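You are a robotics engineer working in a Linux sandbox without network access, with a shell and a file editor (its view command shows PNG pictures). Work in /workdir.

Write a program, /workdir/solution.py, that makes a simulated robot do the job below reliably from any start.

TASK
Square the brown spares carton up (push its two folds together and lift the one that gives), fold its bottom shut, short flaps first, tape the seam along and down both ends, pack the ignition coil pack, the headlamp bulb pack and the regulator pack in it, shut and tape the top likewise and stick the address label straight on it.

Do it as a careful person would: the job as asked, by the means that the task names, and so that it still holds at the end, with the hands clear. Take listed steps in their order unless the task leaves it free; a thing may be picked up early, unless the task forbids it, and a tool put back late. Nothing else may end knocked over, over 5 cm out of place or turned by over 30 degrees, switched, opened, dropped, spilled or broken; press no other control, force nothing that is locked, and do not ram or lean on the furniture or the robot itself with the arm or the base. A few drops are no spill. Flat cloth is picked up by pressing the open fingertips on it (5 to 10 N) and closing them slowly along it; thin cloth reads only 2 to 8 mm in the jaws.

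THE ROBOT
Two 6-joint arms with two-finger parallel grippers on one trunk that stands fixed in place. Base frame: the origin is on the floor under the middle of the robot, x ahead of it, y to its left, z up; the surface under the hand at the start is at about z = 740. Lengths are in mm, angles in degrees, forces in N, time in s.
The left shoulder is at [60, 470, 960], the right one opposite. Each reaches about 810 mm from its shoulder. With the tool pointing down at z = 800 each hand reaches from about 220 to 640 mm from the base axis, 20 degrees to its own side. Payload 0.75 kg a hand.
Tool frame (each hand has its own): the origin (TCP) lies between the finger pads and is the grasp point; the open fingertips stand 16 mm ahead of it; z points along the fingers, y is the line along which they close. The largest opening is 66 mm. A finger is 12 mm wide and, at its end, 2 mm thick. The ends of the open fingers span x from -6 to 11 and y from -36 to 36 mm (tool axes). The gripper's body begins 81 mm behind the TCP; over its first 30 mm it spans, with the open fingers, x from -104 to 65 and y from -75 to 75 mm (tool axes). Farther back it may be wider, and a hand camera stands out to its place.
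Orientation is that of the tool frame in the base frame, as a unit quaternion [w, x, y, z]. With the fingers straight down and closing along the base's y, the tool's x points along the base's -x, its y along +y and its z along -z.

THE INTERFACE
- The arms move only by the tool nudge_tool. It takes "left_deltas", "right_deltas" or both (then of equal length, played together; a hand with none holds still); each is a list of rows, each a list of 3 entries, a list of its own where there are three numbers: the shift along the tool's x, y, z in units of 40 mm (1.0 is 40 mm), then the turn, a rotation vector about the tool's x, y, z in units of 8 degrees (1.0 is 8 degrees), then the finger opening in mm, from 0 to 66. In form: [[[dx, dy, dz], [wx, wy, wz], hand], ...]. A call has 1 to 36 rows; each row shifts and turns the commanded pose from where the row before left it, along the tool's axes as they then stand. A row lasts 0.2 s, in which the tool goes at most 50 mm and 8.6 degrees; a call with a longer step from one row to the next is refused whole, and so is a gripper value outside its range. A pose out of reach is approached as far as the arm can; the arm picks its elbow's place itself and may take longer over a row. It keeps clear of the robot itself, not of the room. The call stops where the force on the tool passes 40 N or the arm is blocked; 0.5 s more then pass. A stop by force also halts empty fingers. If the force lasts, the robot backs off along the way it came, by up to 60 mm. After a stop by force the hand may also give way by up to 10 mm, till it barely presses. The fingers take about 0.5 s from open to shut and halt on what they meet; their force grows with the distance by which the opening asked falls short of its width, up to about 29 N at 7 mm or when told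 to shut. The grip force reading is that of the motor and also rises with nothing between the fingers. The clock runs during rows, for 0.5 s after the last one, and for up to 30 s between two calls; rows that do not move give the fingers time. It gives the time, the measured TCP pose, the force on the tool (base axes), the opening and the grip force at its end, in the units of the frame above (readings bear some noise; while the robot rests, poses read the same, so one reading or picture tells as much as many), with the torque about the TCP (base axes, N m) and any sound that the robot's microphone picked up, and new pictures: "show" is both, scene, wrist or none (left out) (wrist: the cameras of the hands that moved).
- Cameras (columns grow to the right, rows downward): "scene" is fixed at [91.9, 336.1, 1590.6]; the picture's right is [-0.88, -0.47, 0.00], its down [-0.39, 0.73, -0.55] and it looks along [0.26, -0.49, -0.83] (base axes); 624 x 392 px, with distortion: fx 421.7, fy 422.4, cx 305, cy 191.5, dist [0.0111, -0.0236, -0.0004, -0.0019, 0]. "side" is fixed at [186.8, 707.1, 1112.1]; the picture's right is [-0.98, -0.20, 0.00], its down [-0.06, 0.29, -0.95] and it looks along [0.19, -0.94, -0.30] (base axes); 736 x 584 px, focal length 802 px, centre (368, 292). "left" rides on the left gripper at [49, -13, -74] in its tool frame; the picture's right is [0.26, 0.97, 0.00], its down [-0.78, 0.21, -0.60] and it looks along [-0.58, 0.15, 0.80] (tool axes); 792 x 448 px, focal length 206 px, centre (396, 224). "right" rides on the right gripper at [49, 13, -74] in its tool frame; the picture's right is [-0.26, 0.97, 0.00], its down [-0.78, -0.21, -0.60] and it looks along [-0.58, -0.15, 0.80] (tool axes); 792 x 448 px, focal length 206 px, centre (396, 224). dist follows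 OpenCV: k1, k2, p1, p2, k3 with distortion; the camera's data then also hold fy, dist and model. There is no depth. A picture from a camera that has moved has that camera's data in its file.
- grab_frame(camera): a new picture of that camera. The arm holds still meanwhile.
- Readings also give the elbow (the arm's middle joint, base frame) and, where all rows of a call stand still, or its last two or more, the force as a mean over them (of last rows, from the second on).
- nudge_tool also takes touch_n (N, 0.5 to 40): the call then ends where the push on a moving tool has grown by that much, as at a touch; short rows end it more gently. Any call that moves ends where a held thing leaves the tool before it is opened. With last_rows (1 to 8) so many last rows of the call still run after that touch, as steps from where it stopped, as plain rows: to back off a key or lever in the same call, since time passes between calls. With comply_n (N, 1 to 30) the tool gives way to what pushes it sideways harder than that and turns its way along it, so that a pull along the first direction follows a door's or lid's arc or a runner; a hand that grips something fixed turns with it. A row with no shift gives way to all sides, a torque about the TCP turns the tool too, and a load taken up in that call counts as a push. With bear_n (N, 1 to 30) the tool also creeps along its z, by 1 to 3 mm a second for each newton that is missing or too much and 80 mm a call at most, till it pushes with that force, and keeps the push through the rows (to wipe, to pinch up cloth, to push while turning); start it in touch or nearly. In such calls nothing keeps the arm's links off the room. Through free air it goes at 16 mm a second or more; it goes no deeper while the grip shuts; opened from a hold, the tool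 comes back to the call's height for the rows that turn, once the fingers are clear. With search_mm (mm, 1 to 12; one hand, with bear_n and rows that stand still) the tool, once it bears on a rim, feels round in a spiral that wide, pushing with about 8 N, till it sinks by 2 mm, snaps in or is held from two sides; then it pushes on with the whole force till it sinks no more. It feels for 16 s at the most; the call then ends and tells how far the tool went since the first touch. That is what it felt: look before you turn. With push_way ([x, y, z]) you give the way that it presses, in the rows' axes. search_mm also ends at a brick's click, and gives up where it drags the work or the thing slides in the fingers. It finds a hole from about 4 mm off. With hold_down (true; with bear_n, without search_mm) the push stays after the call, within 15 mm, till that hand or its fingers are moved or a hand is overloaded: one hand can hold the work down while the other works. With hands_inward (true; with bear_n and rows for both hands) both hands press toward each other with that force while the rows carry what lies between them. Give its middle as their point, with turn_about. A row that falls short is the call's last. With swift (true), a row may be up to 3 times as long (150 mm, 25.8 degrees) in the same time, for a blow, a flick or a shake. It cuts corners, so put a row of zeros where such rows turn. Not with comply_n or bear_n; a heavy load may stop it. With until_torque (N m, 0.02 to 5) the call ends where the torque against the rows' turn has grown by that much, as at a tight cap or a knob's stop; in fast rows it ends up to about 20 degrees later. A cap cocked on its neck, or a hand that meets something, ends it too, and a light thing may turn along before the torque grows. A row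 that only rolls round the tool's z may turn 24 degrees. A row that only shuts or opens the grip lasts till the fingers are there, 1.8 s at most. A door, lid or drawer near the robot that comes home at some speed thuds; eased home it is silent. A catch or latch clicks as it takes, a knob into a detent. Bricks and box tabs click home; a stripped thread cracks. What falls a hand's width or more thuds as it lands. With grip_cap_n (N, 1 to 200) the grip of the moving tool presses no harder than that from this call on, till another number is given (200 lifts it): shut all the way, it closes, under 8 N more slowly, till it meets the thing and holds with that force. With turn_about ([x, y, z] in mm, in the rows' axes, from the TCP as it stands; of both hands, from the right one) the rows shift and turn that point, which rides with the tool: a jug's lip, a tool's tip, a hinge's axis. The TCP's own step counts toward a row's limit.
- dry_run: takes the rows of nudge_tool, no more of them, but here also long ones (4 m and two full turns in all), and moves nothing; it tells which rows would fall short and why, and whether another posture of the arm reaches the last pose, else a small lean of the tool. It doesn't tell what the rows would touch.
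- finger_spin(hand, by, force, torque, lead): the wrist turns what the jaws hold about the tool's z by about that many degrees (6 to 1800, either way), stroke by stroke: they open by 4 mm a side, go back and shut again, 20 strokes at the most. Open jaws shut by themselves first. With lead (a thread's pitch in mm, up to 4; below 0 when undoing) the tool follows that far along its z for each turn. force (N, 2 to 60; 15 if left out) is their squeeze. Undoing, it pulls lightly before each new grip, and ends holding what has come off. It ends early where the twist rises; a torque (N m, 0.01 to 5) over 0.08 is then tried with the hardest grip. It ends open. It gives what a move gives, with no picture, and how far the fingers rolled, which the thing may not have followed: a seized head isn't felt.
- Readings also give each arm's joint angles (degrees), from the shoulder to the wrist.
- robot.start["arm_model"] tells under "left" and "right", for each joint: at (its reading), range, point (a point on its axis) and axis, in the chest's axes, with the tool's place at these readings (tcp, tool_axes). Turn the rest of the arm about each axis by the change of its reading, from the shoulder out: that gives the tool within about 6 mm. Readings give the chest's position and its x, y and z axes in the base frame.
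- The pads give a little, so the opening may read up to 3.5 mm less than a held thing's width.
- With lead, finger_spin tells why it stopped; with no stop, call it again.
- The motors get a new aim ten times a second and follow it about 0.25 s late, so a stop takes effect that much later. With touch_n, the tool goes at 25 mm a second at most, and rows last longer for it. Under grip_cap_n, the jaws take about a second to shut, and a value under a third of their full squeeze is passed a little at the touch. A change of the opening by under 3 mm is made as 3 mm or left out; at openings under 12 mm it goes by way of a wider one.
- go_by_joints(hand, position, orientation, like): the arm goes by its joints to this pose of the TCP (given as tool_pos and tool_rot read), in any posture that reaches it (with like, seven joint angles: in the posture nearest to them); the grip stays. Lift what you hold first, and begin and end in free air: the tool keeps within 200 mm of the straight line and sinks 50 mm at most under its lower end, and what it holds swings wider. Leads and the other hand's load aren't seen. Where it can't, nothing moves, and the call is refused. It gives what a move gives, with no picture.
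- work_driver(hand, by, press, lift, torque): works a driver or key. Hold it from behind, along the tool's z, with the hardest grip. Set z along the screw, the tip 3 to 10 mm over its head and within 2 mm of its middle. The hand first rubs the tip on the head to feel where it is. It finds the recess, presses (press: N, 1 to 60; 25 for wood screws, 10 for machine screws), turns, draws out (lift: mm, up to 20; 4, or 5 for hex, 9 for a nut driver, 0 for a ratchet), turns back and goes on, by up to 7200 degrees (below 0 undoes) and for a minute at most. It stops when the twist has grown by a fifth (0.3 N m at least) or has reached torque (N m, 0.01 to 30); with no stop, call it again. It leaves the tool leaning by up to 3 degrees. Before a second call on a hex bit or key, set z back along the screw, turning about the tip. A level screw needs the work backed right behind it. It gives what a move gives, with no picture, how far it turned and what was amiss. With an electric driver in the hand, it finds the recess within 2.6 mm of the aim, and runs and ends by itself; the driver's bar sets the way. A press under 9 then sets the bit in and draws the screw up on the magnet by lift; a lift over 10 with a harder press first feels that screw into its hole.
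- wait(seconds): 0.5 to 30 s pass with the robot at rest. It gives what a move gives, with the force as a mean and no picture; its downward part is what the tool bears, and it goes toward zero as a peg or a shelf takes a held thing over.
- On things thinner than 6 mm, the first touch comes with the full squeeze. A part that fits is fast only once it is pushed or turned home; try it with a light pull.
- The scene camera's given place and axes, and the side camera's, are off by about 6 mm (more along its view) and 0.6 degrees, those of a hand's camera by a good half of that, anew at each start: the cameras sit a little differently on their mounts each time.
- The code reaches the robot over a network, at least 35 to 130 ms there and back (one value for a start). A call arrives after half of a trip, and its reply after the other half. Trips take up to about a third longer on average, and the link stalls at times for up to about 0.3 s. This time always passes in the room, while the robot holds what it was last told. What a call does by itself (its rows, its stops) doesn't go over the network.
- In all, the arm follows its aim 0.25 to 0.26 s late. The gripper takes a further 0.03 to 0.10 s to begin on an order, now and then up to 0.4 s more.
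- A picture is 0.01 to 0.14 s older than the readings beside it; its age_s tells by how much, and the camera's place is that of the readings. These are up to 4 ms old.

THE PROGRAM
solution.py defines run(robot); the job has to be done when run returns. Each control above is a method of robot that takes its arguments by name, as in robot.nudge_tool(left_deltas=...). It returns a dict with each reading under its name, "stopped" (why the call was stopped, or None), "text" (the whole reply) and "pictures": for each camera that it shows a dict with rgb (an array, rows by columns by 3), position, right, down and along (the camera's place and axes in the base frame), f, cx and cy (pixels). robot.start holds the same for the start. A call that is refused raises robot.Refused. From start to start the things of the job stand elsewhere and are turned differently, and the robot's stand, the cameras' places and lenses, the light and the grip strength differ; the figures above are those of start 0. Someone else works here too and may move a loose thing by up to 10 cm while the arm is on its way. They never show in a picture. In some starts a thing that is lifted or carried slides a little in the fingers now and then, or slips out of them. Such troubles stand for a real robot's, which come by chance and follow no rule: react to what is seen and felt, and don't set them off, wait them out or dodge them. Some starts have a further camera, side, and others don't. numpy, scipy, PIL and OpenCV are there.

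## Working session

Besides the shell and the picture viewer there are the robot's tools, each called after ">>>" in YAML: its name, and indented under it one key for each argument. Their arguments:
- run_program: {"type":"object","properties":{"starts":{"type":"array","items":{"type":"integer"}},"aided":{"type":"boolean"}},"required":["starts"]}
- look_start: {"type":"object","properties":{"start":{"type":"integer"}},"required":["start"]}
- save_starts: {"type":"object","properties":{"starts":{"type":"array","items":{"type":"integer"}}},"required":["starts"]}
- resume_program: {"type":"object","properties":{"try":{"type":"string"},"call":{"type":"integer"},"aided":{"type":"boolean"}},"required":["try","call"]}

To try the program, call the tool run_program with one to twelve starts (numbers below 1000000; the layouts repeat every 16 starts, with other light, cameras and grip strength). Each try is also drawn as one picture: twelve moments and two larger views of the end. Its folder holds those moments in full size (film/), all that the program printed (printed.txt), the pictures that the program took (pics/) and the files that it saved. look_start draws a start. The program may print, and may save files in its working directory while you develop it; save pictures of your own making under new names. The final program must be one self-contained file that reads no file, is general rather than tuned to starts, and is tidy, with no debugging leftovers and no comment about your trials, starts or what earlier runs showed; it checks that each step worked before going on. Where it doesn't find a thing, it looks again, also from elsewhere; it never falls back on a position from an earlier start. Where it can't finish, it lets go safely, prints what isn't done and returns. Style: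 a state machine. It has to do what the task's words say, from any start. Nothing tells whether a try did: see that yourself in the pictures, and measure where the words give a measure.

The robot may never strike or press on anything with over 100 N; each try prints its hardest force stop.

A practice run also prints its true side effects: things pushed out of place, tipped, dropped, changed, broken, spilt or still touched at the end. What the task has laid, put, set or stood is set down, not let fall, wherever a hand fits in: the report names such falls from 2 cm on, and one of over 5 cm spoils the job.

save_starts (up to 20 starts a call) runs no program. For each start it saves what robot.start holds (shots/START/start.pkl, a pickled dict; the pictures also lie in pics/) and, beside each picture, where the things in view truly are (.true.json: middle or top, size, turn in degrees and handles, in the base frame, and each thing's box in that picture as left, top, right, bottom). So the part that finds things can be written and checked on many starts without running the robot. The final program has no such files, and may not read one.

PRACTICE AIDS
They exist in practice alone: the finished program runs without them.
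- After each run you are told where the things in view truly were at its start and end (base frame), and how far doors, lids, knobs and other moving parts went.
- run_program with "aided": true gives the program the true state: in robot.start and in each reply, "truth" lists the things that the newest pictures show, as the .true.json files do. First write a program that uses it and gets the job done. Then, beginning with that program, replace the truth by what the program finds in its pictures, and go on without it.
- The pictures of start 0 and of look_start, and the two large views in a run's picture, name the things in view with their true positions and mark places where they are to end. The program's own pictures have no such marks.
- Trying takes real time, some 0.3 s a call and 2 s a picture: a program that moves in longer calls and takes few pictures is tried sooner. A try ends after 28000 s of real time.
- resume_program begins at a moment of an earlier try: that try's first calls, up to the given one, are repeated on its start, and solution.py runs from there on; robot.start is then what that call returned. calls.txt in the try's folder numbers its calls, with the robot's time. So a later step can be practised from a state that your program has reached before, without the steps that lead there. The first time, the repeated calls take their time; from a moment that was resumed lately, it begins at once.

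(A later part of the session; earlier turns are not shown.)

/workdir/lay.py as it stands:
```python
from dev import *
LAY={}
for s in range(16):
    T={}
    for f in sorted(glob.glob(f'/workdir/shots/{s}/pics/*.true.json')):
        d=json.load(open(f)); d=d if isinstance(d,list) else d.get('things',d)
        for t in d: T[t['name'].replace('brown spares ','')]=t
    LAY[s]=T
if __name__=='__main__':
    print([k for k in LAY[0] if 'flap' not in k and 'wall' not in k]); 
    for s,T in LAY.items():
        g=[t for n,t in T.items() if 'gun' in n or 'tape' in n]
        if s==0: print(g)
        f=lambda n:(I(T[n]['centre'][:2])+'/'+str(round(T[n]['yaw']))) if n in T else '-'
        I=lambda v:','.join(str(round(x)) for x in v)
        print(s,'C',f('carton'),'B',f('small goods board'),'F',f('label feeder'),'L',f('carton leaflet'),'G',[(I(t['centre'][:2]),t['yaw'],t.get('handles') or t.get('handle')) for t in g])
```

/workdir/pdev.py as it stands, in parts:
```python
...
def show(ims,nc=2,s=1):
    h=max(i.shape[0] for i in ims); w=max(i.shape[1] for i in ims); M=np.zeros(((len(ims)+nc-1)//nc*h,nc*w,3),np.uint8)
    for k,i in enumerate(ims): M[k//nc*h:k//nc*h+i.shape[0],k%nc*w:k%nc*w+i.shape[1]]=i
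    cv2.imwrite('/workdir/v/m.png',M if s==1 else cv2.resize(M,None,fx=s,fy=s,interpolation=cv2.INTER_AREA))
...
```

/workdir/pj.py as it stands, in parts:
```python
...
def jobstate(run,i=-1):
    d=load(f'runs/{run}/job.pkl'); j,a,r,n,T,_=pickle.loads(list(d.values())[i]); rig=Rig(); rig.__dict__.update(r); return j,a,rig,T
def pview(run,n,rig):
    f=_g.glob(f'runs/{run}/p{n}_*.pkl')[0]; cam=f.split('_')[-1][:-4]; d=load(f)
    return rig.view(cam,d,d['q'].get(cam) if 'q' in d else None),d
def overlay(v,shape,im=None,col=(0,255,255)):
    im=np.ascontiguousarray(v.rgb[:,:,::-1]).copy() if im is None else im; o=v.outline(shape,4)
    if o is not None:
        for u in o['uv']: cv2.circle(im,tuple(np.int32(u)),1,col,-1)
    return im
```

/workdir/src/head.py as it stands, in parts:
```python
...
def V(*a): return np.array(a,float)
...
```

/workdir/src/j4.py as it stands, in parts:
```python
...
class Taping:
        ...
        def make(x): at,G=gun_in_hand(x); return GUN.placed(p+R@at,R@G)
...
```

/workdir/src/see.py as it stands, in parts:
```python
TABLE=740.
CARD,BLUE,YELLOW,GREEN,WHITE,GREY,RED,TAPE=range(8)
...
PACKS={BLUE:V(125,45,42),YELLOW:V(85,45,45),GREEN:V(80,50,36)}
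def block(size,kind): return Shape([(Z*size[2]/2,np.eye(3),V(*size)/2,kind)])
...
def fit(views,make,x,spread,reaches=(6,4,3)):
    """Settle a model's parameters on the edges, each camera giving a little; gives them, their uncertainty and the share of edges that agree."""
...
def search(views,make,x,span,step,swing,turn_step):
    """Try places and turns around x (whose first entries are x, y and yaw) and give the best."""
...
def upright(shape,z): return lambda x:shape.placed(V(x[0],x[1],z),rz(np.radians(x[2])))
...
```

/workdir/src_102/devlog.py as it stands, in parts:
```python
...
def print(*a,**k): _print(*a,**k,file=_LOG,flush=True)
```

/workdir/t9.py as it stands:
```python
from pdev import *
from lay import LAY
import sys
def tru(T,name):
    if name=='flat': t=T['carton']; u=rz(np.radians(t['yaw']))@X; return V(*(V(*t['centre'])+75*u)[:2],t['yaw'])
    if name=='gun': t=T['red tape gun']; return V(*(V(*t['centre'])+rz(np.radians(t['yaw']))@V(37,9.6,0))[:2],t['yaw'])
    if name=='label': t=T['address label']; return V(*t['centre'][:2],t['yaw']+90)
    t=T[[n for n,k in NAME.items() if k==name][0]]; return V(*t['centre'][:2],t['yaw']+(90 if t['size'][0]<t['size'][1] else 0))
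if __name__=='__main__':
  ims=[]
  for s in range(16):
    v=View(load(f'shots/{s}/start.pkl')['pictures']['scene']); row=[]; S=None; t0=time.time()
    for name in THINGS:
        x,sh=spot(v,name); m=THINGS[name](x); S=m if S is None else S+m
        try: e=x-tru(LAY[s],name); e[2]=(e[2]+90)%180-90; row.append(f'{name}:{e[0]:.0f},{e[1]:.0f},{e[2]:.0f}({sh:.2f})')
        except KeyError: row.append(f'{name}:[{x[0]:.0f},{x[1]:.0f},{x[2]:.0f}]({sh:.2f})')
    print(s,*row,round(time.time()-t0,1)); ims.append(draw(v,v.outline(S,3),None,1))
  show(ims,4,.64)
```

```bash
cd /workdir && cat src/j3.py src/j4.py
```

```text
HEIGHT={'bottom':866.,'top':792.3}
def standing(end):
    """Maker of the carton with that end up: x, y, yaw, the walls' angle and the four upper flaps' angles."""
    return lambda x:carton(x[3],x[4:8],[0 if end=='bottom' else 90]*4).placed(V(x[0],x[1],HEIGHT[end]),rz(np.radians(x[2])))
def footprint(x): return upright(block((227,157,5),CARD),TABLE)(x).edges()
def flap_point(angle,radius,off):
    """Inward and upward from its crease: a point just outside a flap; and the way into its face."""
    t=np.radians(angle); return radius*np.sin(t)-off*np.cos(t),radius*np.cos(t)+off*np.sin(t),V(np.cos(t),-np.sin(t))
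class Rim:
    """The upper end of the standing carton; along runs to its far right end, across to its far left side."""
    def __init__(s,x,end):
        s.c=V(x[0],x[1],HEIGHT[end]+50.5); s.yaw=x[2]; s.along=heading(x[2]); s.across=np.cross(Z,s.along); s.askew=end=='bottom'
    def at(s,along,across,up): return s.c+s.along*along+s.across*across+Z*up
    def on_short(s,hand,inward,up,way=(0,0)):
        """While the tube is askew, one finger goes ahead outside its sharp corner and keeps it from folding up."""
        d=s.along*SIDE[hand]; p=s.at(0,0,up-3.5)+d*(inward-111.7); R=tilted(d,*((55,180) if hand=='left' else (np.interp(up,(55,105),(30,16)),0)))
        if s.askew:
            out=np.cross(d,Z); T=turn(Z,np.interp(inward,(10,32),(11,0))); p=p+out*np.interp(inward,(-13,-4),(23,14.5))+T@out*33; R=T@R
        return tip(p,R)+(66,d*way[0]+Z*way[1])
    def fold_short(s,hand):
        points=[flap_point(a,50,5) for a in np.linspace(0,88,14)]
        return [s.on_short(hand,i,u,way*min(4,1+k*.3)) for k,(i,u,way) in enumerate(points)]
    def astride(s,end,up,gap=46,clear=1,push=0):
        """The right hand astride an end wall: its inner finger on the short flap, its outer one that far clear of the wall."""
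        return tip(s.at(end*(113.5+clear-gap/2),10,up-3.5),tilted(s.across,8))+(gap,-Z*push)
    def on_wall(s,side,up,lean=0,push=0):
        """The right hand astride the middle of a long wall and its flap."""
        return tip(s.at(0,side*76.8,up),frame(-Z-s.across*side*np.radians(lean),s.along))+(None,-Z*push)
    def on_long(s,hand,inward,up,way=(0,0)):
        d=-s.across*SIDE[hand]; p=s.at(-50,0,up)+d*(inward-76.8)
        if hand=='right': return tip(p,tilted(d,28))+(66,d*way[0]+Z*way[1])
        R=tilted(heading(s.yaw-32),56); return tip(p-R[:,1]*33*np.sign(R[:,1]@d),R)+(66,d*way[0]+Z*way[1])
    def fold_long(s,hand,angle,push):
        inward,up,way=flap_point(angle,np.interp(angle,(0,45),(62,57)),5+angle/18); return s.on_long(hand,inward,up,way*push*min(1,.2+angle/15))
    def on_both(s,angle,push=0,up=0):
        """The left hand with one finger on each long flap, near their end."""
        inward,high,_=flap_point(angle,60,3.5); return tip(s.at(-80,0,high+up+4),tilted(s.along,45))+(min(66,2*(76.8-inward)),-Z*push)
    def beside_seam(s,up,push=0):
        """The left hand on the far flap, clear of the tape."""
        return tip(s.at(-45,52,up+11),tilted(heading(s.yaw-45),55))+(0,-Z*push)
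class Folding:
    """Shutting the flaps of the end that is up."""
    def work_place(s):
        """Where both hands reach the carton all round, clear of the board."""
        x=WORK[s.end].copy(); board=BOARD(s.places['board'])
        while x[1]>-250 and board.distance(footprint(x))<8: x[:2]-=(1.5,5)
        return x
    def place_box(s):
        """Slide and turn the tube, still pinched, to the place of work."""
        A=s.arms; x=s.places['box']; goal=np.r_[s.work_place(),x[3:]]; p,R=A.goal['right']; p=p+R[:,2]*16; c=V(x[0],x[1],p[2]); path=[]
        for k in np.linspace(0,1,14)[1:]:
            T=rz(np.radians(goal[2]-x[2])*k); path.append(tip(c+V(*(goal-x)[:2],0)*k+T@(p-c),T@R))
        A.path('right',path,free=()); A.grip('right',30,200); A.path('right',[(A.goal['right'][0]+Z*110,)],20)
        x[:3]=goal[:3]; return s.then
    def find_box(s,flaps=1.,variants=({},)):
        """Look for the standing carton; each variant is a guess at some of its angles."""
        x=s.places['box']; top=HEIGHT[s.end]+50; guesses=[V(*[v.get(i,a) for i,a in enumerate(x)]) for v in variants]
        s.places['box']=x=s.locate('carton',standing(s.end),guesses,(8,8,5,4,*[flaps]*4),('scene',*SIDE),V(x[0],x[1],top),top+100); return Rim(x,s.end)
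    def spread(s):
        """Pinch a long wall through its flap and lean outward, so that this flap is out of the short flaps' way."""
        A=s.arms; h='right'
        for side in(1,-1) if s.failed=='short_flaps' else(1,):
            rim=s.hover_over_wall(side); s.pinch_wall(rim,side,10)
            A.path(h,[rim.on_wall(side,0,0,3),rim.on_wall(side,0,7,3),rim.on_wall(side,0,7,3)],turn=2,free=()); s.tell('r0',('scene','side'))
            A.path(h,[rim.on_wall(side,0,3)],turn=2,free=()); A.grip(h,30,200); A.path(h,[rim.on_wall(side,110,3)],20); s.tell()
        return 'short_flaps'
    def hover_over_wall(s,side):
        A=s.arms; rim=Rim(s.places['box'],s.end)
        for _ in range(3):
            A.play({'right':A.over('right',*rim.on_wall(side,120)[:2],rim.c[2]+95,50),'left':A.over('left',*vantage('left',rim.c,430),rim.c[2]+95,66)})
            old,rim=rim,s.find_box(3); s.tell('f4',('scene','side'))
            if norm(rim.c-old.c)<25: return rim
        raise Trouble('the carton does not keep still')
    def pinch_wall(s,rim,side,force):
        A=s.arms; A.path('right',[rim.on_wall(side,95)]); A.path('right',[rim.on_wall(side,0)],15); A.grip('right',0,force); s.tell()
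        if not 1<A.opening('right')<8: raise Trouble('the wall is not in the fingers')
    def shift_box(s):
        s.pinch_wall(s.hover_over_wall(-1),-1,20); return 'place_box'
    def short_flaps(s):
        """Fold both short flaps at once, so that the two pushes cancel."""
        A=s.arms; rim=Rim(s.places['box'],s.end); old=rim.c
        A.play({h:A.over(h,*rim.on_short(h,-45,108)[:2],rim.c[2]+92,66) for h in SIDE}); rim=s.find_box(3,[{3:a} for a in((74,82,90) if s.end=='bottom' else(90,))]); s.tell()
        if norm(rim.c-old)>25: return 'short_flaps'
        if norm(rim.c[:2]-s.work_place()[:2])>32 or abs(rim.yaw-s.work_place()[2])>7: s.then='short_flaps'; return 'shift_box'
        A.both(*[[rim.on_short(h,-42,50)] for h in SIDE]); A.both(*[[rim.on_short(h,-26,50)] for h in SIDE])
        A.both(*[[rim.on_short(h,-13,50)]+rim.fold_short(h)[:4] for h in SIDE],5,free=())
        for stage in(slice(4,6),slice(6,9),slice(9,None)):
            s.tell('s%d'%stage.start,('scene','side'))
            lag=(A.error('right')-A.error('left'))@rim.along
            if not 3<lag<36: raise Trouble('the short flaps do not give' if lag>3 else 'the short flaps were missed')
            A.both(*[rim.fold_short(h)[stage] for h in SIDE],free=())
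        s.tell('sh',('scene','side'))
        A.both(*[[rim.on_short(h,*flap_point(a,50,5)[:2]) for a in(70,45)]+[rim.on_short(h,-10,75),rim.on_short(h,-45,108)] for h in SIDE],15,free=())
        s.places['box'][6:]=44; return 'crease_short'
    def crease_short(s):
        """Pinch a short flap against its wall, so that it springs back only to level."""
        A=s.arms; h='right'; end=1 if s.places['box'][7]<75 else -1; rim=Rim(s.places['box'],s.end); old=rim.c; at=lambda *w:rim.astride(end,*w)
        A.play({h:A.over(h,*at(90,46,9)[:2],rim.c[2]+85,46),'left':A.over('left',*vantage('left',rim.c,430),rim.c[2]+100)})
        rim=s.find_box(2,[{3:82},{3:90}]); s.tell()
        if norm(rim.c-old)>25: return 'crease_short'
        A.approach(right=[at(70,46,9),at(48,46,9)])
        for way in([at(-6,46,9,3),at(-16,46,2,3)],[at(-34,46,1,3)]):
            A.path(h,way,6,free=()); s.tell()
            if A.error(h)[2]>9: raise Trouble('the fingers do not get down beside the end wall')
        with suppress(Dropped): A.path(h,[at(-34,gap,1,1) for gap in range(41,10,-5)],free=())
        A.grip(h,0,20); layers=A.opening(h)/3.5; s.tell(f'd{end}',('scene','side'))
        with suppress(Dropped): A.path(h,[at(-34,gap,1,1) for gap in range(16,47,5)],free=())
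        A.path(h,[at(-6,46,3),at(95,46,9)],12,free=()); s.tell()
        if not 1.5<layers<3: raise Trouble('the short flap was not pinched')
        s.places['box'][7 if end>0 else 6]=96; return 'crease_short' if end>0 else 'long_flaps'
    def long_flaps(s):
        """Fold both long flaps at once; they spring back to a tent."""
        A=s.arms; rim=Rim(s.places['box'],s.end)
        A.play({h:A.over(h,*rim.on_long(h,-35,115)[:2],rim.c[2]+92,66) for h in SIDE}); old=rim.c
        rim=s.find_box(3); x=s.places['box']; off=x[:3]-s.work_place(); s.tell()
        if (norm(off[:2])>32 or abs(off[2])>5.5) and x[4:6].max()<15: s.then='long_flaps'; return 'shift_box'
        if norm(rim.c-old)>25: return 'long_flaps'
        for up in(90,62): A.both(*[[rim.on_long(h,-25,up)] for h in SIDE])
        push={'left':7,'right':6}
        for angles in((0,6,12,18),(24,30),(36,42),(49,56,63),(70,77,84,92)):
            A.both(*[[rim.fold_long(h,a,push[h]) for a in angles] for h in SIDE],free=()); s.tell('lo',('scene','side'))
            for h in SIDE: push[h]=np.clip(push[h]+A.error(h)@rim.across*SIDE[h]/4,5,12)
        A.both(*[[rim.on_long(h,*flap_point(a,57,8)[:2]) for a in(70,45)]+[rim.on_long(h,5,80),rim.on_long(h,-35,115)] for h in SIDE],15,free=())
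        s.find_box(8,[{4:a,5:b} for a in(48,8) for b in(48,8)]); s.tell()
        if s.places['box'][4:6].min()<36: raise Trouble('a long flap is not folded')
        s.tick(f'folding the {s.end}'); return 'take_gun'
WORK={'bottom':V(366,-182,-45.5),'top':V(380,-180,-46)}

GUN_GRIP=V(-80,-26.4,-3); GUN_WEIGHT=5.5
def gun_grasp(x):
    """The pose in which the right hand takes the lying gun by the front of its handle."""
    p=V(x[0],x[1],TABLE+29)+rz(np.radians(x[2]))@GUN_GRIP
    poses=[tip(p,tilted(heading(x[2]+d),15,0)) for d in(0,4,-4,8,-8,12,-12)]
    return max(poses,key=lambda w:min(4,slack('right',[w]+gun_lift(*w,x[2]))))
def gun_lift(p,R,yaw,slid=0):
    """The gun turns in the fingertips, its head on the table, until its handle bears on the hand."""
    u=heading(yaw); return [(p+u*190+(190-slid)*(Z*np.sin(t)-u*np.cos(t)),R) for t in np.radians(np.linspace(0,56,15))]
def gun_in_hand(x):
    """The gun's place and axes in the tool frame, from its three turns and three shifts in the fingers."""
    G=tilted(X,x[0],0).T@rv((x[1],0,x[2])); return Z*16-G@(GUN_GRIP+x[3:6]),G
def gun_at(rim,held,along,up,lean,push=O):
    """Waypoint that puts the roller's middle over the seam, the handle leaning toward the near end; the gun gives under a push."""
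    at,G=gun_in_hand(held); l=np.radians(lean); a=rim.along*np.sin(l)-Z*np.cos(l); b=rim.along*np.cos(l)+Z*np.sin(l)
    roller=at+G@ROLLER; R=np.column_stack([a,b,np.cross(a,b)])@G.T
    return rim.at(along,4,up)-R@roller+b*(push@b)*2.3,R,None,np.r_[push,np.cross(R@roller/1000,push)]
class Taping:
    """Working the tape gun."""
    def take_gun(s):
        A=s.arms; h='right'; x=s.places['gun']; p,R=gun_grasp(x); high=HEIGHT[s.end]+130
        A.play({h:A.over(h,p+Z*130,R,high,50)})
        s.places['gun']=seen=s.locate('tape gun',THINGS['gun'],[x],(8,8,5),('scene',h),V(*x[:2],TABLE),high); s.tell()
        if norm(seen[:2]-x[:2])>25: return 'take_gun'
        p,R=gun_grasp(seen); A.path(h,[(p-R[:,2]*60,R,50)]); A.path(h,[(p-R[:,2]*25,)]); A.path(h,[(p,)],12); A.grip(h,0,12); s.tell()
        if not 14<A.opening(h)<26: raise Trouble('the handle is not in the fingers')
        s.gun_rest=s.gun_rest or (*A.pose(h),seen); A.carry(h,3); A.play({h:gun_lift(*A.pose(h),seen[2])},()); s.tell('g1',('scene',h))
        s.held=V(60,0,0,0,0,3); A.carry(h,GUN_WEIGHT,GUN.placed(*gun_in_hand(s.held)).corners()); A.shift(h,Z*25,15); A.grip(h,0,200); s.tell('g2',('scene',h))
        return 'put_gun' if s.strip_laid else 'aim_gun'
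    def find_gun(s):
        """Look for the gun all over the table."""
        s.park(HEIGHT[s.end]+130); x,share=spot(s.view('scene'),'gun',180)
        if share>.3: s.places['gun']=x
        return 'take_gun'
    def find_gun_in_hand(s):
        """Note how the gun sits in the fingers; false if that cannot be seen."""
        A=s.arms; p,R=A.pose('right'); view=s.view('right')
        def make(x): at,G=gun_in_hand(x); return GUN.placed(p+R@at,R@G)
        held,_,share=max((fit([view],make,s.held+V(turn,0,0,slid,0,0),(6,3,3,10,1.5,6),(10,7,4,3)) for turn,slid in((0,0),(-7,0),(7,0),(0,-12),(0,12))),key=lambda f:f[2])
        print('   held',s.robot.n,np.round(held,1),round(share,2))
        if share>.35: s.held=held
        return share>.35
    def aim_gun(s):
        """Bring the gun beside the far end of the carton, and see how it sits in the fingers."""
        A=s.arms; rim=Rim(s.places['box'],s.end); s.find_gun_in_hand()
        A.play({'right':A.over('right',*gun_at(rim,s.held,185,-20,0)[:2],815),'left':A.over('left',*rim.on_both(46,0,60)[:2],rim.c[2]+80,66)}); s.tell('g3',('scene','right','side'))
        if not s.find_gun_in_hand(): raise Trouble('the tape gun sits wrongly in the hand')
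        s.find_box(4,({},{4:47,5:47}) if s.places['box'][4]>80 else({},)); s.tell(); return 'hold_flaps'
    def hold_flaps(s):
        A=s.arms; rim=Rim(s.places['box'],s.end)
        A.path('left',[rim.on_both(46,0,14)]); A.path('left',[rim.on_both(a,np.interp(a,(46,60,90),(0,10,18))) for a in np.linspace(46,90,12)],free=()); s.tell('h0',('scene','side'))
        s.places['box'][4:8]=90; return 'tape'
    def tape(s):
        A=s.arms; h='right'; rim=Rim(s.places['box'],s.end); t=-rim.along; G=lambda *w:gun_at(rim,s.held,*w)
        A.path(h,[G(165,-41,0)]); A.path(h,[G(138,-41,-3)]); s.tell()
        A.path(h,[G(126,-41,-3),G(126,-41,-3,t*6)],4,free=()); s.tell('t0',('scene','side'))
        A.path(h,[G(126,-4,-3,t*6)],7,free=()); s.tell()
        A.path(h,[G(124,10,0,t*3),G(120,21,3,O),G(108,21,8,O),G(106,16,8,-Z*8)],4,3,free=()); s.tell('t1',('scene','side'))
        A.path(h,[G(-25,16,18,-Z*8)],8,free=()); s.tell('t2',('scene','side'))
        return 'tape_on'
    def tape_on(s):
        A=s.arms; h='right'; rim=Rim(s.places['box'],s.end); t=-rim.along; G=lambda *w:gun_at(rim,s.held,*w); p,R=A.goal['left']
        A.path('left',[(p,R,None,O),(p-R[:,2]*50+Z*10,),(p-R[:,2]*50+Z*10+rim.across*60,R,0)],20)
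        A.play({'left':A.over('left',*rim.beside_seam(30)[:2],rim.c[2]+30)}); s.tell()
        A.path('left',[rim.beside_seam(0),rim.beside_seam(0,18)],6,free=()); s.tell('t3',('scene','side'))
        A.path(h,[G(-116,16,28,-Z*6)],8,free=()); s.tell()
        A.path(h,[G(-124,20,33,O),G(-146,16,45,O),G(-152,5,55,O)],4,3,free=()); s.find_gun_in_hand(); s.tell('t4',('scene','side',h))
        for up in(-17,-23):
            A.path(h,[G(-150,up,55,O)],4,3,free=()); up-=A.error(h)[2]+2; A.path(h,[G(-143,up,55,O)],4,3,free=()); s.tell('t5',('scene','side'))
            A.path(h,[G(-130,up,55,O),G(-130,up,55,-t*4)],4,3,free=()); gap='snap' in A.now['text']; s.tell('t6',('scene','side'))
            if gap: A.path(h,[G(-130,up+12,55,-t*4)],4,free=()); s.tell()
            A.path(h,[G(-130,-35,55,-t*4-Z*1)],5,free=()); s.tell('t7',('scene','side'))
            if A.error(h)[2]<9: return 'cut'
            A.path(h,[G(-152,5,55,O)],4,3,free=())
        raise Trouble('the roller hangs on the edge')
    def cut(s):
        """Draw the gun away until the tape parts, then take the left hand off."""
        A=s.arms; rim=Rim(s.places['box'],s.end); G=lambda *w:gun_at(rim,s.held,*w); s.strip_laid=True
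        A.path('right',[G(-150,-36,50,O)],5,3,free=())
        for far in(0,25,50):
            A.path('right',[G(-175-far/2,30+far,32,O)],10,3,free=()); s.tell()
            if 'snap' in A.now['text']: break
        A.path('left',[rim.beside_seam(0),rim.beside_seam(40)],10,free=()); return 'put_gun'
    def put_gun(s):
        """Stand the gun's head where it lay and let its handle down."""
        A=s.arms; h='right'; rim=Rim(s.places['box'],s.end); p,R,x=s.gun_rest; high=gun_lift(p,R,x[2])[-1][0]+Z*60
        A.play({'left':A.over('left',*fk('left',PARKS[0]),rim.c[2]+30,66)}); s.tell('p',('scene','side'))
        A.play({h:A.over(h,high,R,rim.c[2]+35)}); s.find_gun_in_hand(); s.tell('p0',('scene','right'))
        path=gun_lift(p,R,x[2],s.held[3])[::-1]; p=path[0][0]
        A.path(h,[(p+Z*15,R)]); A.path(h,[(p,R)],5,free=()); s.tell('p1',('scene','right'))
        A.carry(h,2); A.grip(h,0,10); A.play({h:[(p,R,None,np.r_[-Z*2,O]) for p,R in path]},()); s.tell('p2',('scene','right'))
        A.carry(h); A.grip(h,50,200); p,R=A.goal[h]; A.path(h,[(p,R,None,O),(p-R[:,2]*60,),(p+Z*130,)],20); s.tell('p3',('scene','right'))
        s.places['gun']=x; s.gun_rest=None; return 'check_tape' if s.strip_laid else 'take_gun'
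    def check_tape(s):
        """Look at the seam and both ends; a strip with a gap is taped over once."""
        A=s.arms; rim=Rim(s.places['box'],s.end); s.strip_laid=False
        poses={'left':vantage('left',rim.at(-110,0,0),230,30),'right':vantage('right',rim.at(110,0,0),190,5,95)}
        A.play({h:A.over(h,*w,rim.c[2]+60,66) for h,w in poses.items()}); rim=s.find_box(1); views={c:s.view(c) for c in('scene',*SIDE)}
        parts=(([(a,3.5) for a in range(-100,101,10)],views),([(-113.5,-z) for z in(6,12,18,24)],('scene','left')),([(113.5,-z) for z in(6,12,18,24)],('right',)))
        cover=[np.max([views[c].shows(TAPE,np.array([[rim.at(a,b,z) for b in range(-15,16,5)] for a,z in spots])).mean(1) for c in cameras],0) for spots,cameras in parts]
        print('cover',*[I(c*9) for c in cover],sep=' | '); s.tell('c'+s.end[0],('scene','left','right'))
        if min(c.min() for c in cover)>.3: s.tick(f'taping the {s.end}')
        return 'swing' if s.end=='bottom' else 'take_label'
```

```bash
cd /workdir && cat src/j5.py src/j7.py; cat pj.py; cat o18.py
```

```text
def pad(x,z,roll=0,push=0,off=0,lift=0):
    """The right hand with its fingertips flat on a long wall, where they hold; the carton is rolled that far end over end."""
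    d=heading(x[2]+90); up=turn(d,-roll)@Z; t=np.radians(10*np.cos(np.radians(roll))); R=frame(d*np.cos(t)-up*np.sin(t),up)
    return tip(V(x[0],x[1],z)-d*(80+off)-R[:,0]*2,R)+(66,d*push+Z*lift)
def pivot(x,z,push=0,off=0):
    """The shut left hand on the opposite wall, which turns on its fingertips."""
    d=heading(x[2]-90); return tip(V(x[0],x[1],z+10)-d*(82.5+off),tilted(d,45))+(0,d*push)
def on_lid(hand,x,up,push=0,drag=O):
    """Waypoint of shut fingertips on a flap of the taped bottom."""
    R=tilted(heading(-65),45) if hand=='left' else tilted(heading(x[2]/2+70),15)
    return tip(Rim(x,'bottom').at(-65*SIDE[hand],45*SIDE[hand],up+(7 if hand=='left' else 4)),R)+(0,drag-Z*push)
GRIP_HIGH,GRIP_LOW=845,813.5
class Turning:
    """Turning the carton onto its taped bottom."""
    def turning_place(s):
        """Where the carton is clear of the board and the level right hand is clear of the gun."""
        gun=THINGS['gun'](s.places['gun']); board=BOARD(s.places['board'])
        def room(x): return min(22,clearance(gun,[pad(x,z,roll,0,off) for z,roll in((GRIP_HIGH,0),(GRIP_LOW,180)) for off in(0,15,30)]),board.distance(footprint(x))-5)
        return max((V(380,y,0) for y in sorted(range(-220,-60,10),key=lambda y:abs(y+180))),key=room)
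    def swing(s):
        """Slide the carton round under two fingertips until each hand faces a long wall."""
        A=s.arms; x=s.places['box']; old=x[:2]; goal=np.r_[s.turning_place()+Z*4,x[3:]]
        A.play({h:A.over(h,*on_lid(h,x,90)[:2],960,66) for h in SIDE}); s.find_box(1); x=s.places['box']; s.tell()
        if norm(x[:2]-old)>25: return 'swing'
        drag={h:capped(on_lid(h,x+(goal-x)*.6,0)[0]-on_lid(h,x+(goal-x)*.4,0)[0],2.5) for h in SIDE}
        A.both(*[[on_lid(h,x,50),on_lid(h,x,10)] for h in SIDE],15); A.both(*[[on_lid(h,x,0),on_lid(h,x,0,6)] for h in SIDE],5,free=())
        A.both(*[[on_lid(h,x+(goal-x)*k,0,6,drag[h]) for k in np.linspace(0,1.04,16)] for h in SIDE],free=()); s.tell('w',('scene','side'))
        A.both(*[[(None,None,None,O),on_lid(h,goal,50)] for h in SIDE],15,free=()); x[:3]=goal[:3]; return 'flip'
    def flip(s):
        """Press both long walls, lift the carton, roll it by half a turn and set it down."""
        A=s.arms; x=s.places['box']; goal=s.turning_place(); both=lambda z,roll,*w:(pivot(x,z,*w[:2]),pad(x,z,roll,*w))
        A.play({h:A.over(h,*w[:2],floor,66) for h,w,floor in zip(SIDE,both(975,0,0,30),(945,880))}); s.find_box(1); x=s.places['box']; s.tell('f0',('scene','side'))
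        if norm(x[:2]-goal[:2])>25 or abs(x[2])>15: return 'swing'
        roll=[both(np.interp(k,(0,.25,.75,1),(GRIP_HIGH,920,920,GRIP_LOW+12)),np.interp(k,(.15,.85),(0,180)),9,0,.9) for k in np.linspace(0,1,36)]
        away=[both(GRIP_LOW-3,180,0,2),both(GRIP_LOW+5,180,0,25),both(975,180,0,50)]
        if slack('right',[w[1] for w in roll+away])<1: return 'swing'
        A.both(*zip(both(890,0,0,25),both(GRIP_HIGH,0,0,10)),20)
        A.both(*zip(both(GRIP_HIGH,0),both(GRIP_HIGH,0,9)),4,free=()); s.tell('f1',('scene','side'))
        A.both(*zip(*roll),30,8,free=()); s.tell('f2',('scene','side'))
        A.both(*zip(both(GRIP_LOW-3,180,9,0,-2)),2,free=()); s.tell('f3',('scene','side'))
        A.both(*zip(*away),15,free=())
        s.end='top'; s.places['box']=V(*x[:3],90,0,0,0,0); s.then='pack'; return 'shift_box'

LABEL_AT=37
def label_pinch(p,yaw,tilt,skew):
    """The left hand's pose with its fingertips at p, one above the other, for a label that points along yaw and that far down."""
    return tip(p,tilted(heading(yaw),90-tilt,-90)@rv(Y*skew))
def at_feeder(x,skew,back=0,up=0): return label_pinch(V(x[0],x[1],TABLE+75+up)-heading(x[2])*(40+back),x[2],20,skew)
def on_label(rim,along,up,push=0,gap=None):
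    """The upright right hand with both fingertips on the label."""
    return tip(rim.at(along,LABEL_AT,3.5+up),tilted(rim.along,0))+(gap,-Z*push)
class Labelling:
    """Sticking the label on."""
    def take_label(s):
        """Pinch the end that overhangs the feeder and peel the label off."""
        A=s.arms; h='left'; x=s.places['label']
        s.skew=min(range(-24,25,6),key=lambda k:abs(k)+100*(not -163<ik(h,*at_feeder(x,k))[3]<0))
        A.play({h:A.over(h,*at_feeder(x,s.skew,50,50),880,24)})
        s.places['label']=seen=s.locate('label',THINGS['label'],[x],(8,8,5),('scene',h),V(x[0],x[1],TABLE+75),900); s.tell('l0',('scene','side',h))
        if norm(seen[:2]-x[:2])>25: return 'take_label'
        at=lambda *w:at_feeder(seen,s.skew,*w)
        A.approach(left=[at(45,15),at(30),at(20),at(0)]); A.grip(h,0,200); s.tell('l2',('side',h))
        A.path(h,[at(0,8),at(15,40)],5,free=()); A.path(h,[at(40,130)],10,free=()); s.tell('l4',('scene','side',h))
        return 'lay_label'
    def lay_label(s):
        """Touch the label's hanging end down, lower the rest about that end, hold it and draw the fingers out."""
        A=s.arms; h='left'; rim=Rim(s.places['box'],s.end); old=rim.c
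        def at(angle,up=0,back=0):
            t=np.radians(angle); return label_pinch(rim.at(57-96*np.cos(t)-back,LABEL_AT,3.5+96*np.sin(t)+up),rim.yaw,np.interp(angle,(5,35),(28,20)),s.skew)
        A.play({h:A.over(h,*at(45,55),905),'right':A.over('right',*vantage('right',rim.c,330),900,44)}); rim=s.find_box(1); s.tell('m0',('scene','side',h,'right'))
        if norm(rim.c-old)>25: return 'lay_label'
        A.approach(left=[at(45,40),at(45,25),at(45,10)])
        A.path(h,[at(a) for a in np.linspace(45,4,16)],4,free=()); s.tell('m3',('side','right'))
        A.play({'right':A.over('right',*on_label(rim,35,30)[:2],870,44)})
        A.path('right',[on_label(rim,35,8),on_label(rim,35,0,8),on_label(rim,35,8),on_label(rim,5,8),on_label(rim,5,0,10)],5,free=())
        A.path(h,[at(4,4)+(10,),at(4,4),at(4,4),at(4,4,15)],3,free=()); A.path(h,[at(4,6,45),at(4,40,90)],5,free=()); s.tell('m7',('side','left'))
        return 'press_label'
    def press_label(s):
        A=s.arms; rim=Rim(s.places['box'],s.end)
        for gap,spots in((54,(-12,-30,-46,10,29,46)),(18,(46,23,0,-23,-46))):
            A.path('right',[on_label(rim,a,*w,gap) for a in spots for w in((8,0),(0,7),(8,0))],8,free=())
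        A.path('right',[on_label(rim,0,80)]); return 'check_label'
    def check_label(s):
        """See that the label lies straight on the lid."""
        A=s.arms; rim=Rim(s.places['box'],s.end); A.play({h:A.over(h,*vantage(h,rim.c,300),900,66) for h in SIDE}); rim=s.find_box(1)
        x=s.locate('label',upright(LABEL,rim.c[2]+3),[V(*rim.at(0,LABEL_AT,0)[:2],rim.yaw)],(8,8,5),('scene',*SIDE),rim.c,900)
        if abs(x[2]-rim.yaw)<8 and norm(x[:2]-rim.at(0,LABEL_AT,0)[:2])<20: s.tick('sticking the label on straight')
        return 'finish'
import glob as _g
exec(''.join(open(f).read() for f in ['/workdir/src/%s.py'%n for n in('head','kin','see','arms')]+sorted(_g.glob('/workdir/src/j?.py'))+['/workdir/exp/tr.py']))
exec(open('/workdir/pdev.py').read().split('\n',1)[1])
from lay import LAY
exec('def tru'+open('/workdir/t9.py').read().split('def tru')[1].split('if __name__')[0])
def I(v): return ' '.join(str(int(round(x))) for x in v)
def jobstate(run,i=-1):
    d=load(f'runs/{run}/job.pkl'); j,a,r,n,T,_=pickle.loads(list(d.values())[i]); rig=Rig(); rig.__dict__.update(r); return j,a,rig,T
def pview(run,n,rig):
    f=_g.glob(f'runs/{run}/p{n}_*.pkl')[0]; cam=f.split('_')[-1][:-4]; d=load(f)
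    return rig.view(cam,d,d['q'].get(cam) if 'q' in d else None),d
def overlay(v,shape,im=None,col=(0,255,255)):
    im=np.ascontiguousarray(v.rgb[:,:,::-1]).copy() if im is None else im; o=v.outline(shape,4)
    if o is not None:
        for u in o['uv']: cv2.circle(im,tuple(np.int32(u)),1,col,-1)
    return im
from pj import *
import time
j,a,rig,T=jobstate('102_start14'); views=[pview('102_start14',n,rig) for n in(297,299)]; T=truth(*[d for v,d in views]); views=[v for v,d in views]
print({k:(t['centre'],t['yaw'],t.get('tilt')) for k,t in T.items() if 'pack' in k})
t=time.time(); near=patch(views[0],BLUE,60,TABLE+35,PACK_AREA); p=tumbled_pack(views,BLUE,near); print(near,I(p.x),p.size,time.time()-t)
x,_,share=fit(views,lambda x:p.at(x).shape(),p.x,(6,6,6,6,6,6),(8,6,4,3)); print(I(x),_,share)
show([overlay(v,p.at(x).shape()) for v in views])
```

```bash
cd /workdir && ls runs/104_start22/ | grep -E "^p4(1|2)[0-9]" ; cat > o19.py <<'E'
from pj import *
j,a,rig,T=jobstate('104_start22'); 
import glob
ns=sorted(int(f.split('/p')[-1].split('_')[0]) for f in glob.glob('runs/104_start22/p4[12]?_*.pkl')); print(ns)
ims=[]
for pair,g in(((416,417),V(374,138,90)),((421,422),V(375,151,90))):
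    views=[pview('104_start22',n,rig)[0] for n in pair]; make=upright(block(PACKS[GREEN],GREEN),TABLE+9)
    s=search(views,make,g,15,3,6,3); print('search',s)
    for st in(s,g,V(374,138,90)):
        x,sd,sh=fit(views,make,st,(8,8,6),(8,6,4,3)); print(st,x,sh)
    ims+=[overlay(v,make(s)) for v in views]
show(ims)
E
python3 o19.py; grep -n "def show" -A8 pdev.py
```

```text
p412_scene.pkl
p413_right.pkl
p414_right.pkl
p416_scene.pkl
p417_left.pkl
p418_scene.pkl
p419_left.pkl
p421_scene.pkl
p422_left.pkl
p423_scene.pkl
p424_left.pkl
p426_scene.pkl
p427_left.pkl
p428_scene.pkl
p429_left.pkl
[412, 413, 414, 416, 417, 418, 419, 421, 422, 423, 424, 426, 427, 428, 429]
search [374. 150.  90.]
[374. 150.  90.] [374.8 151.3  90. ] 0.4083844504238647
[374. 138.  90.] [374.7 138.7  90.1] 0.6332325783525379
[374. 138.  90.] [374.7 138.7  90.1] 0.6332325783525379
search [375. 139.  90.]
[375. 139.  90.] [374.8 137.8  90.3] 0.7877369664816394
[375. 151.  90.] [374.6 151.6  90.6] 0.3487751543521881
[374. 138.  90.] [374.8 137.8  90.3] 0.7877843863227301
26:def show(ims,nc=2,s=1):
27-    h=max(i.shape[0] for i in ims); w=max(i.shape[1] for i in ims); M=np.zeros(((len(ims)+nc-1)//nc*h,nc*w,3),np.uint8)
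28-    for k,i in enumerate(ims): M[k//nc*h:k//nc*h+i.shape[0],k%nc*w:k%nc*w+i.shape[1]]=i
29-    cv2.imwrite('/workdir/v/m.png',M if s==1 else cv2.resize(M,None,fx=s,fy=s,interpolation=cv2.INTER_AREA))
30-def campose(v,S,ang=7,spread=(10,10,10,4,4,4)):
31-    o=v.outline(S,8); P=S.points(o['box'],o['local']); i=o['rim']; best=(-9,None)
32-    g=np.arange(-ang,ang+.1,1.); G=np.stack(np.meshgrid(g,g,g),-1).reshape(-1,3); Rs=Rot.from_rotvec(G,degrees=True).as_matrix()
33-    uv=np.array([v.project(P[i],R=v.R@r) for r in Rs]); sc=0
34-    for k in set(o['kind']):
```

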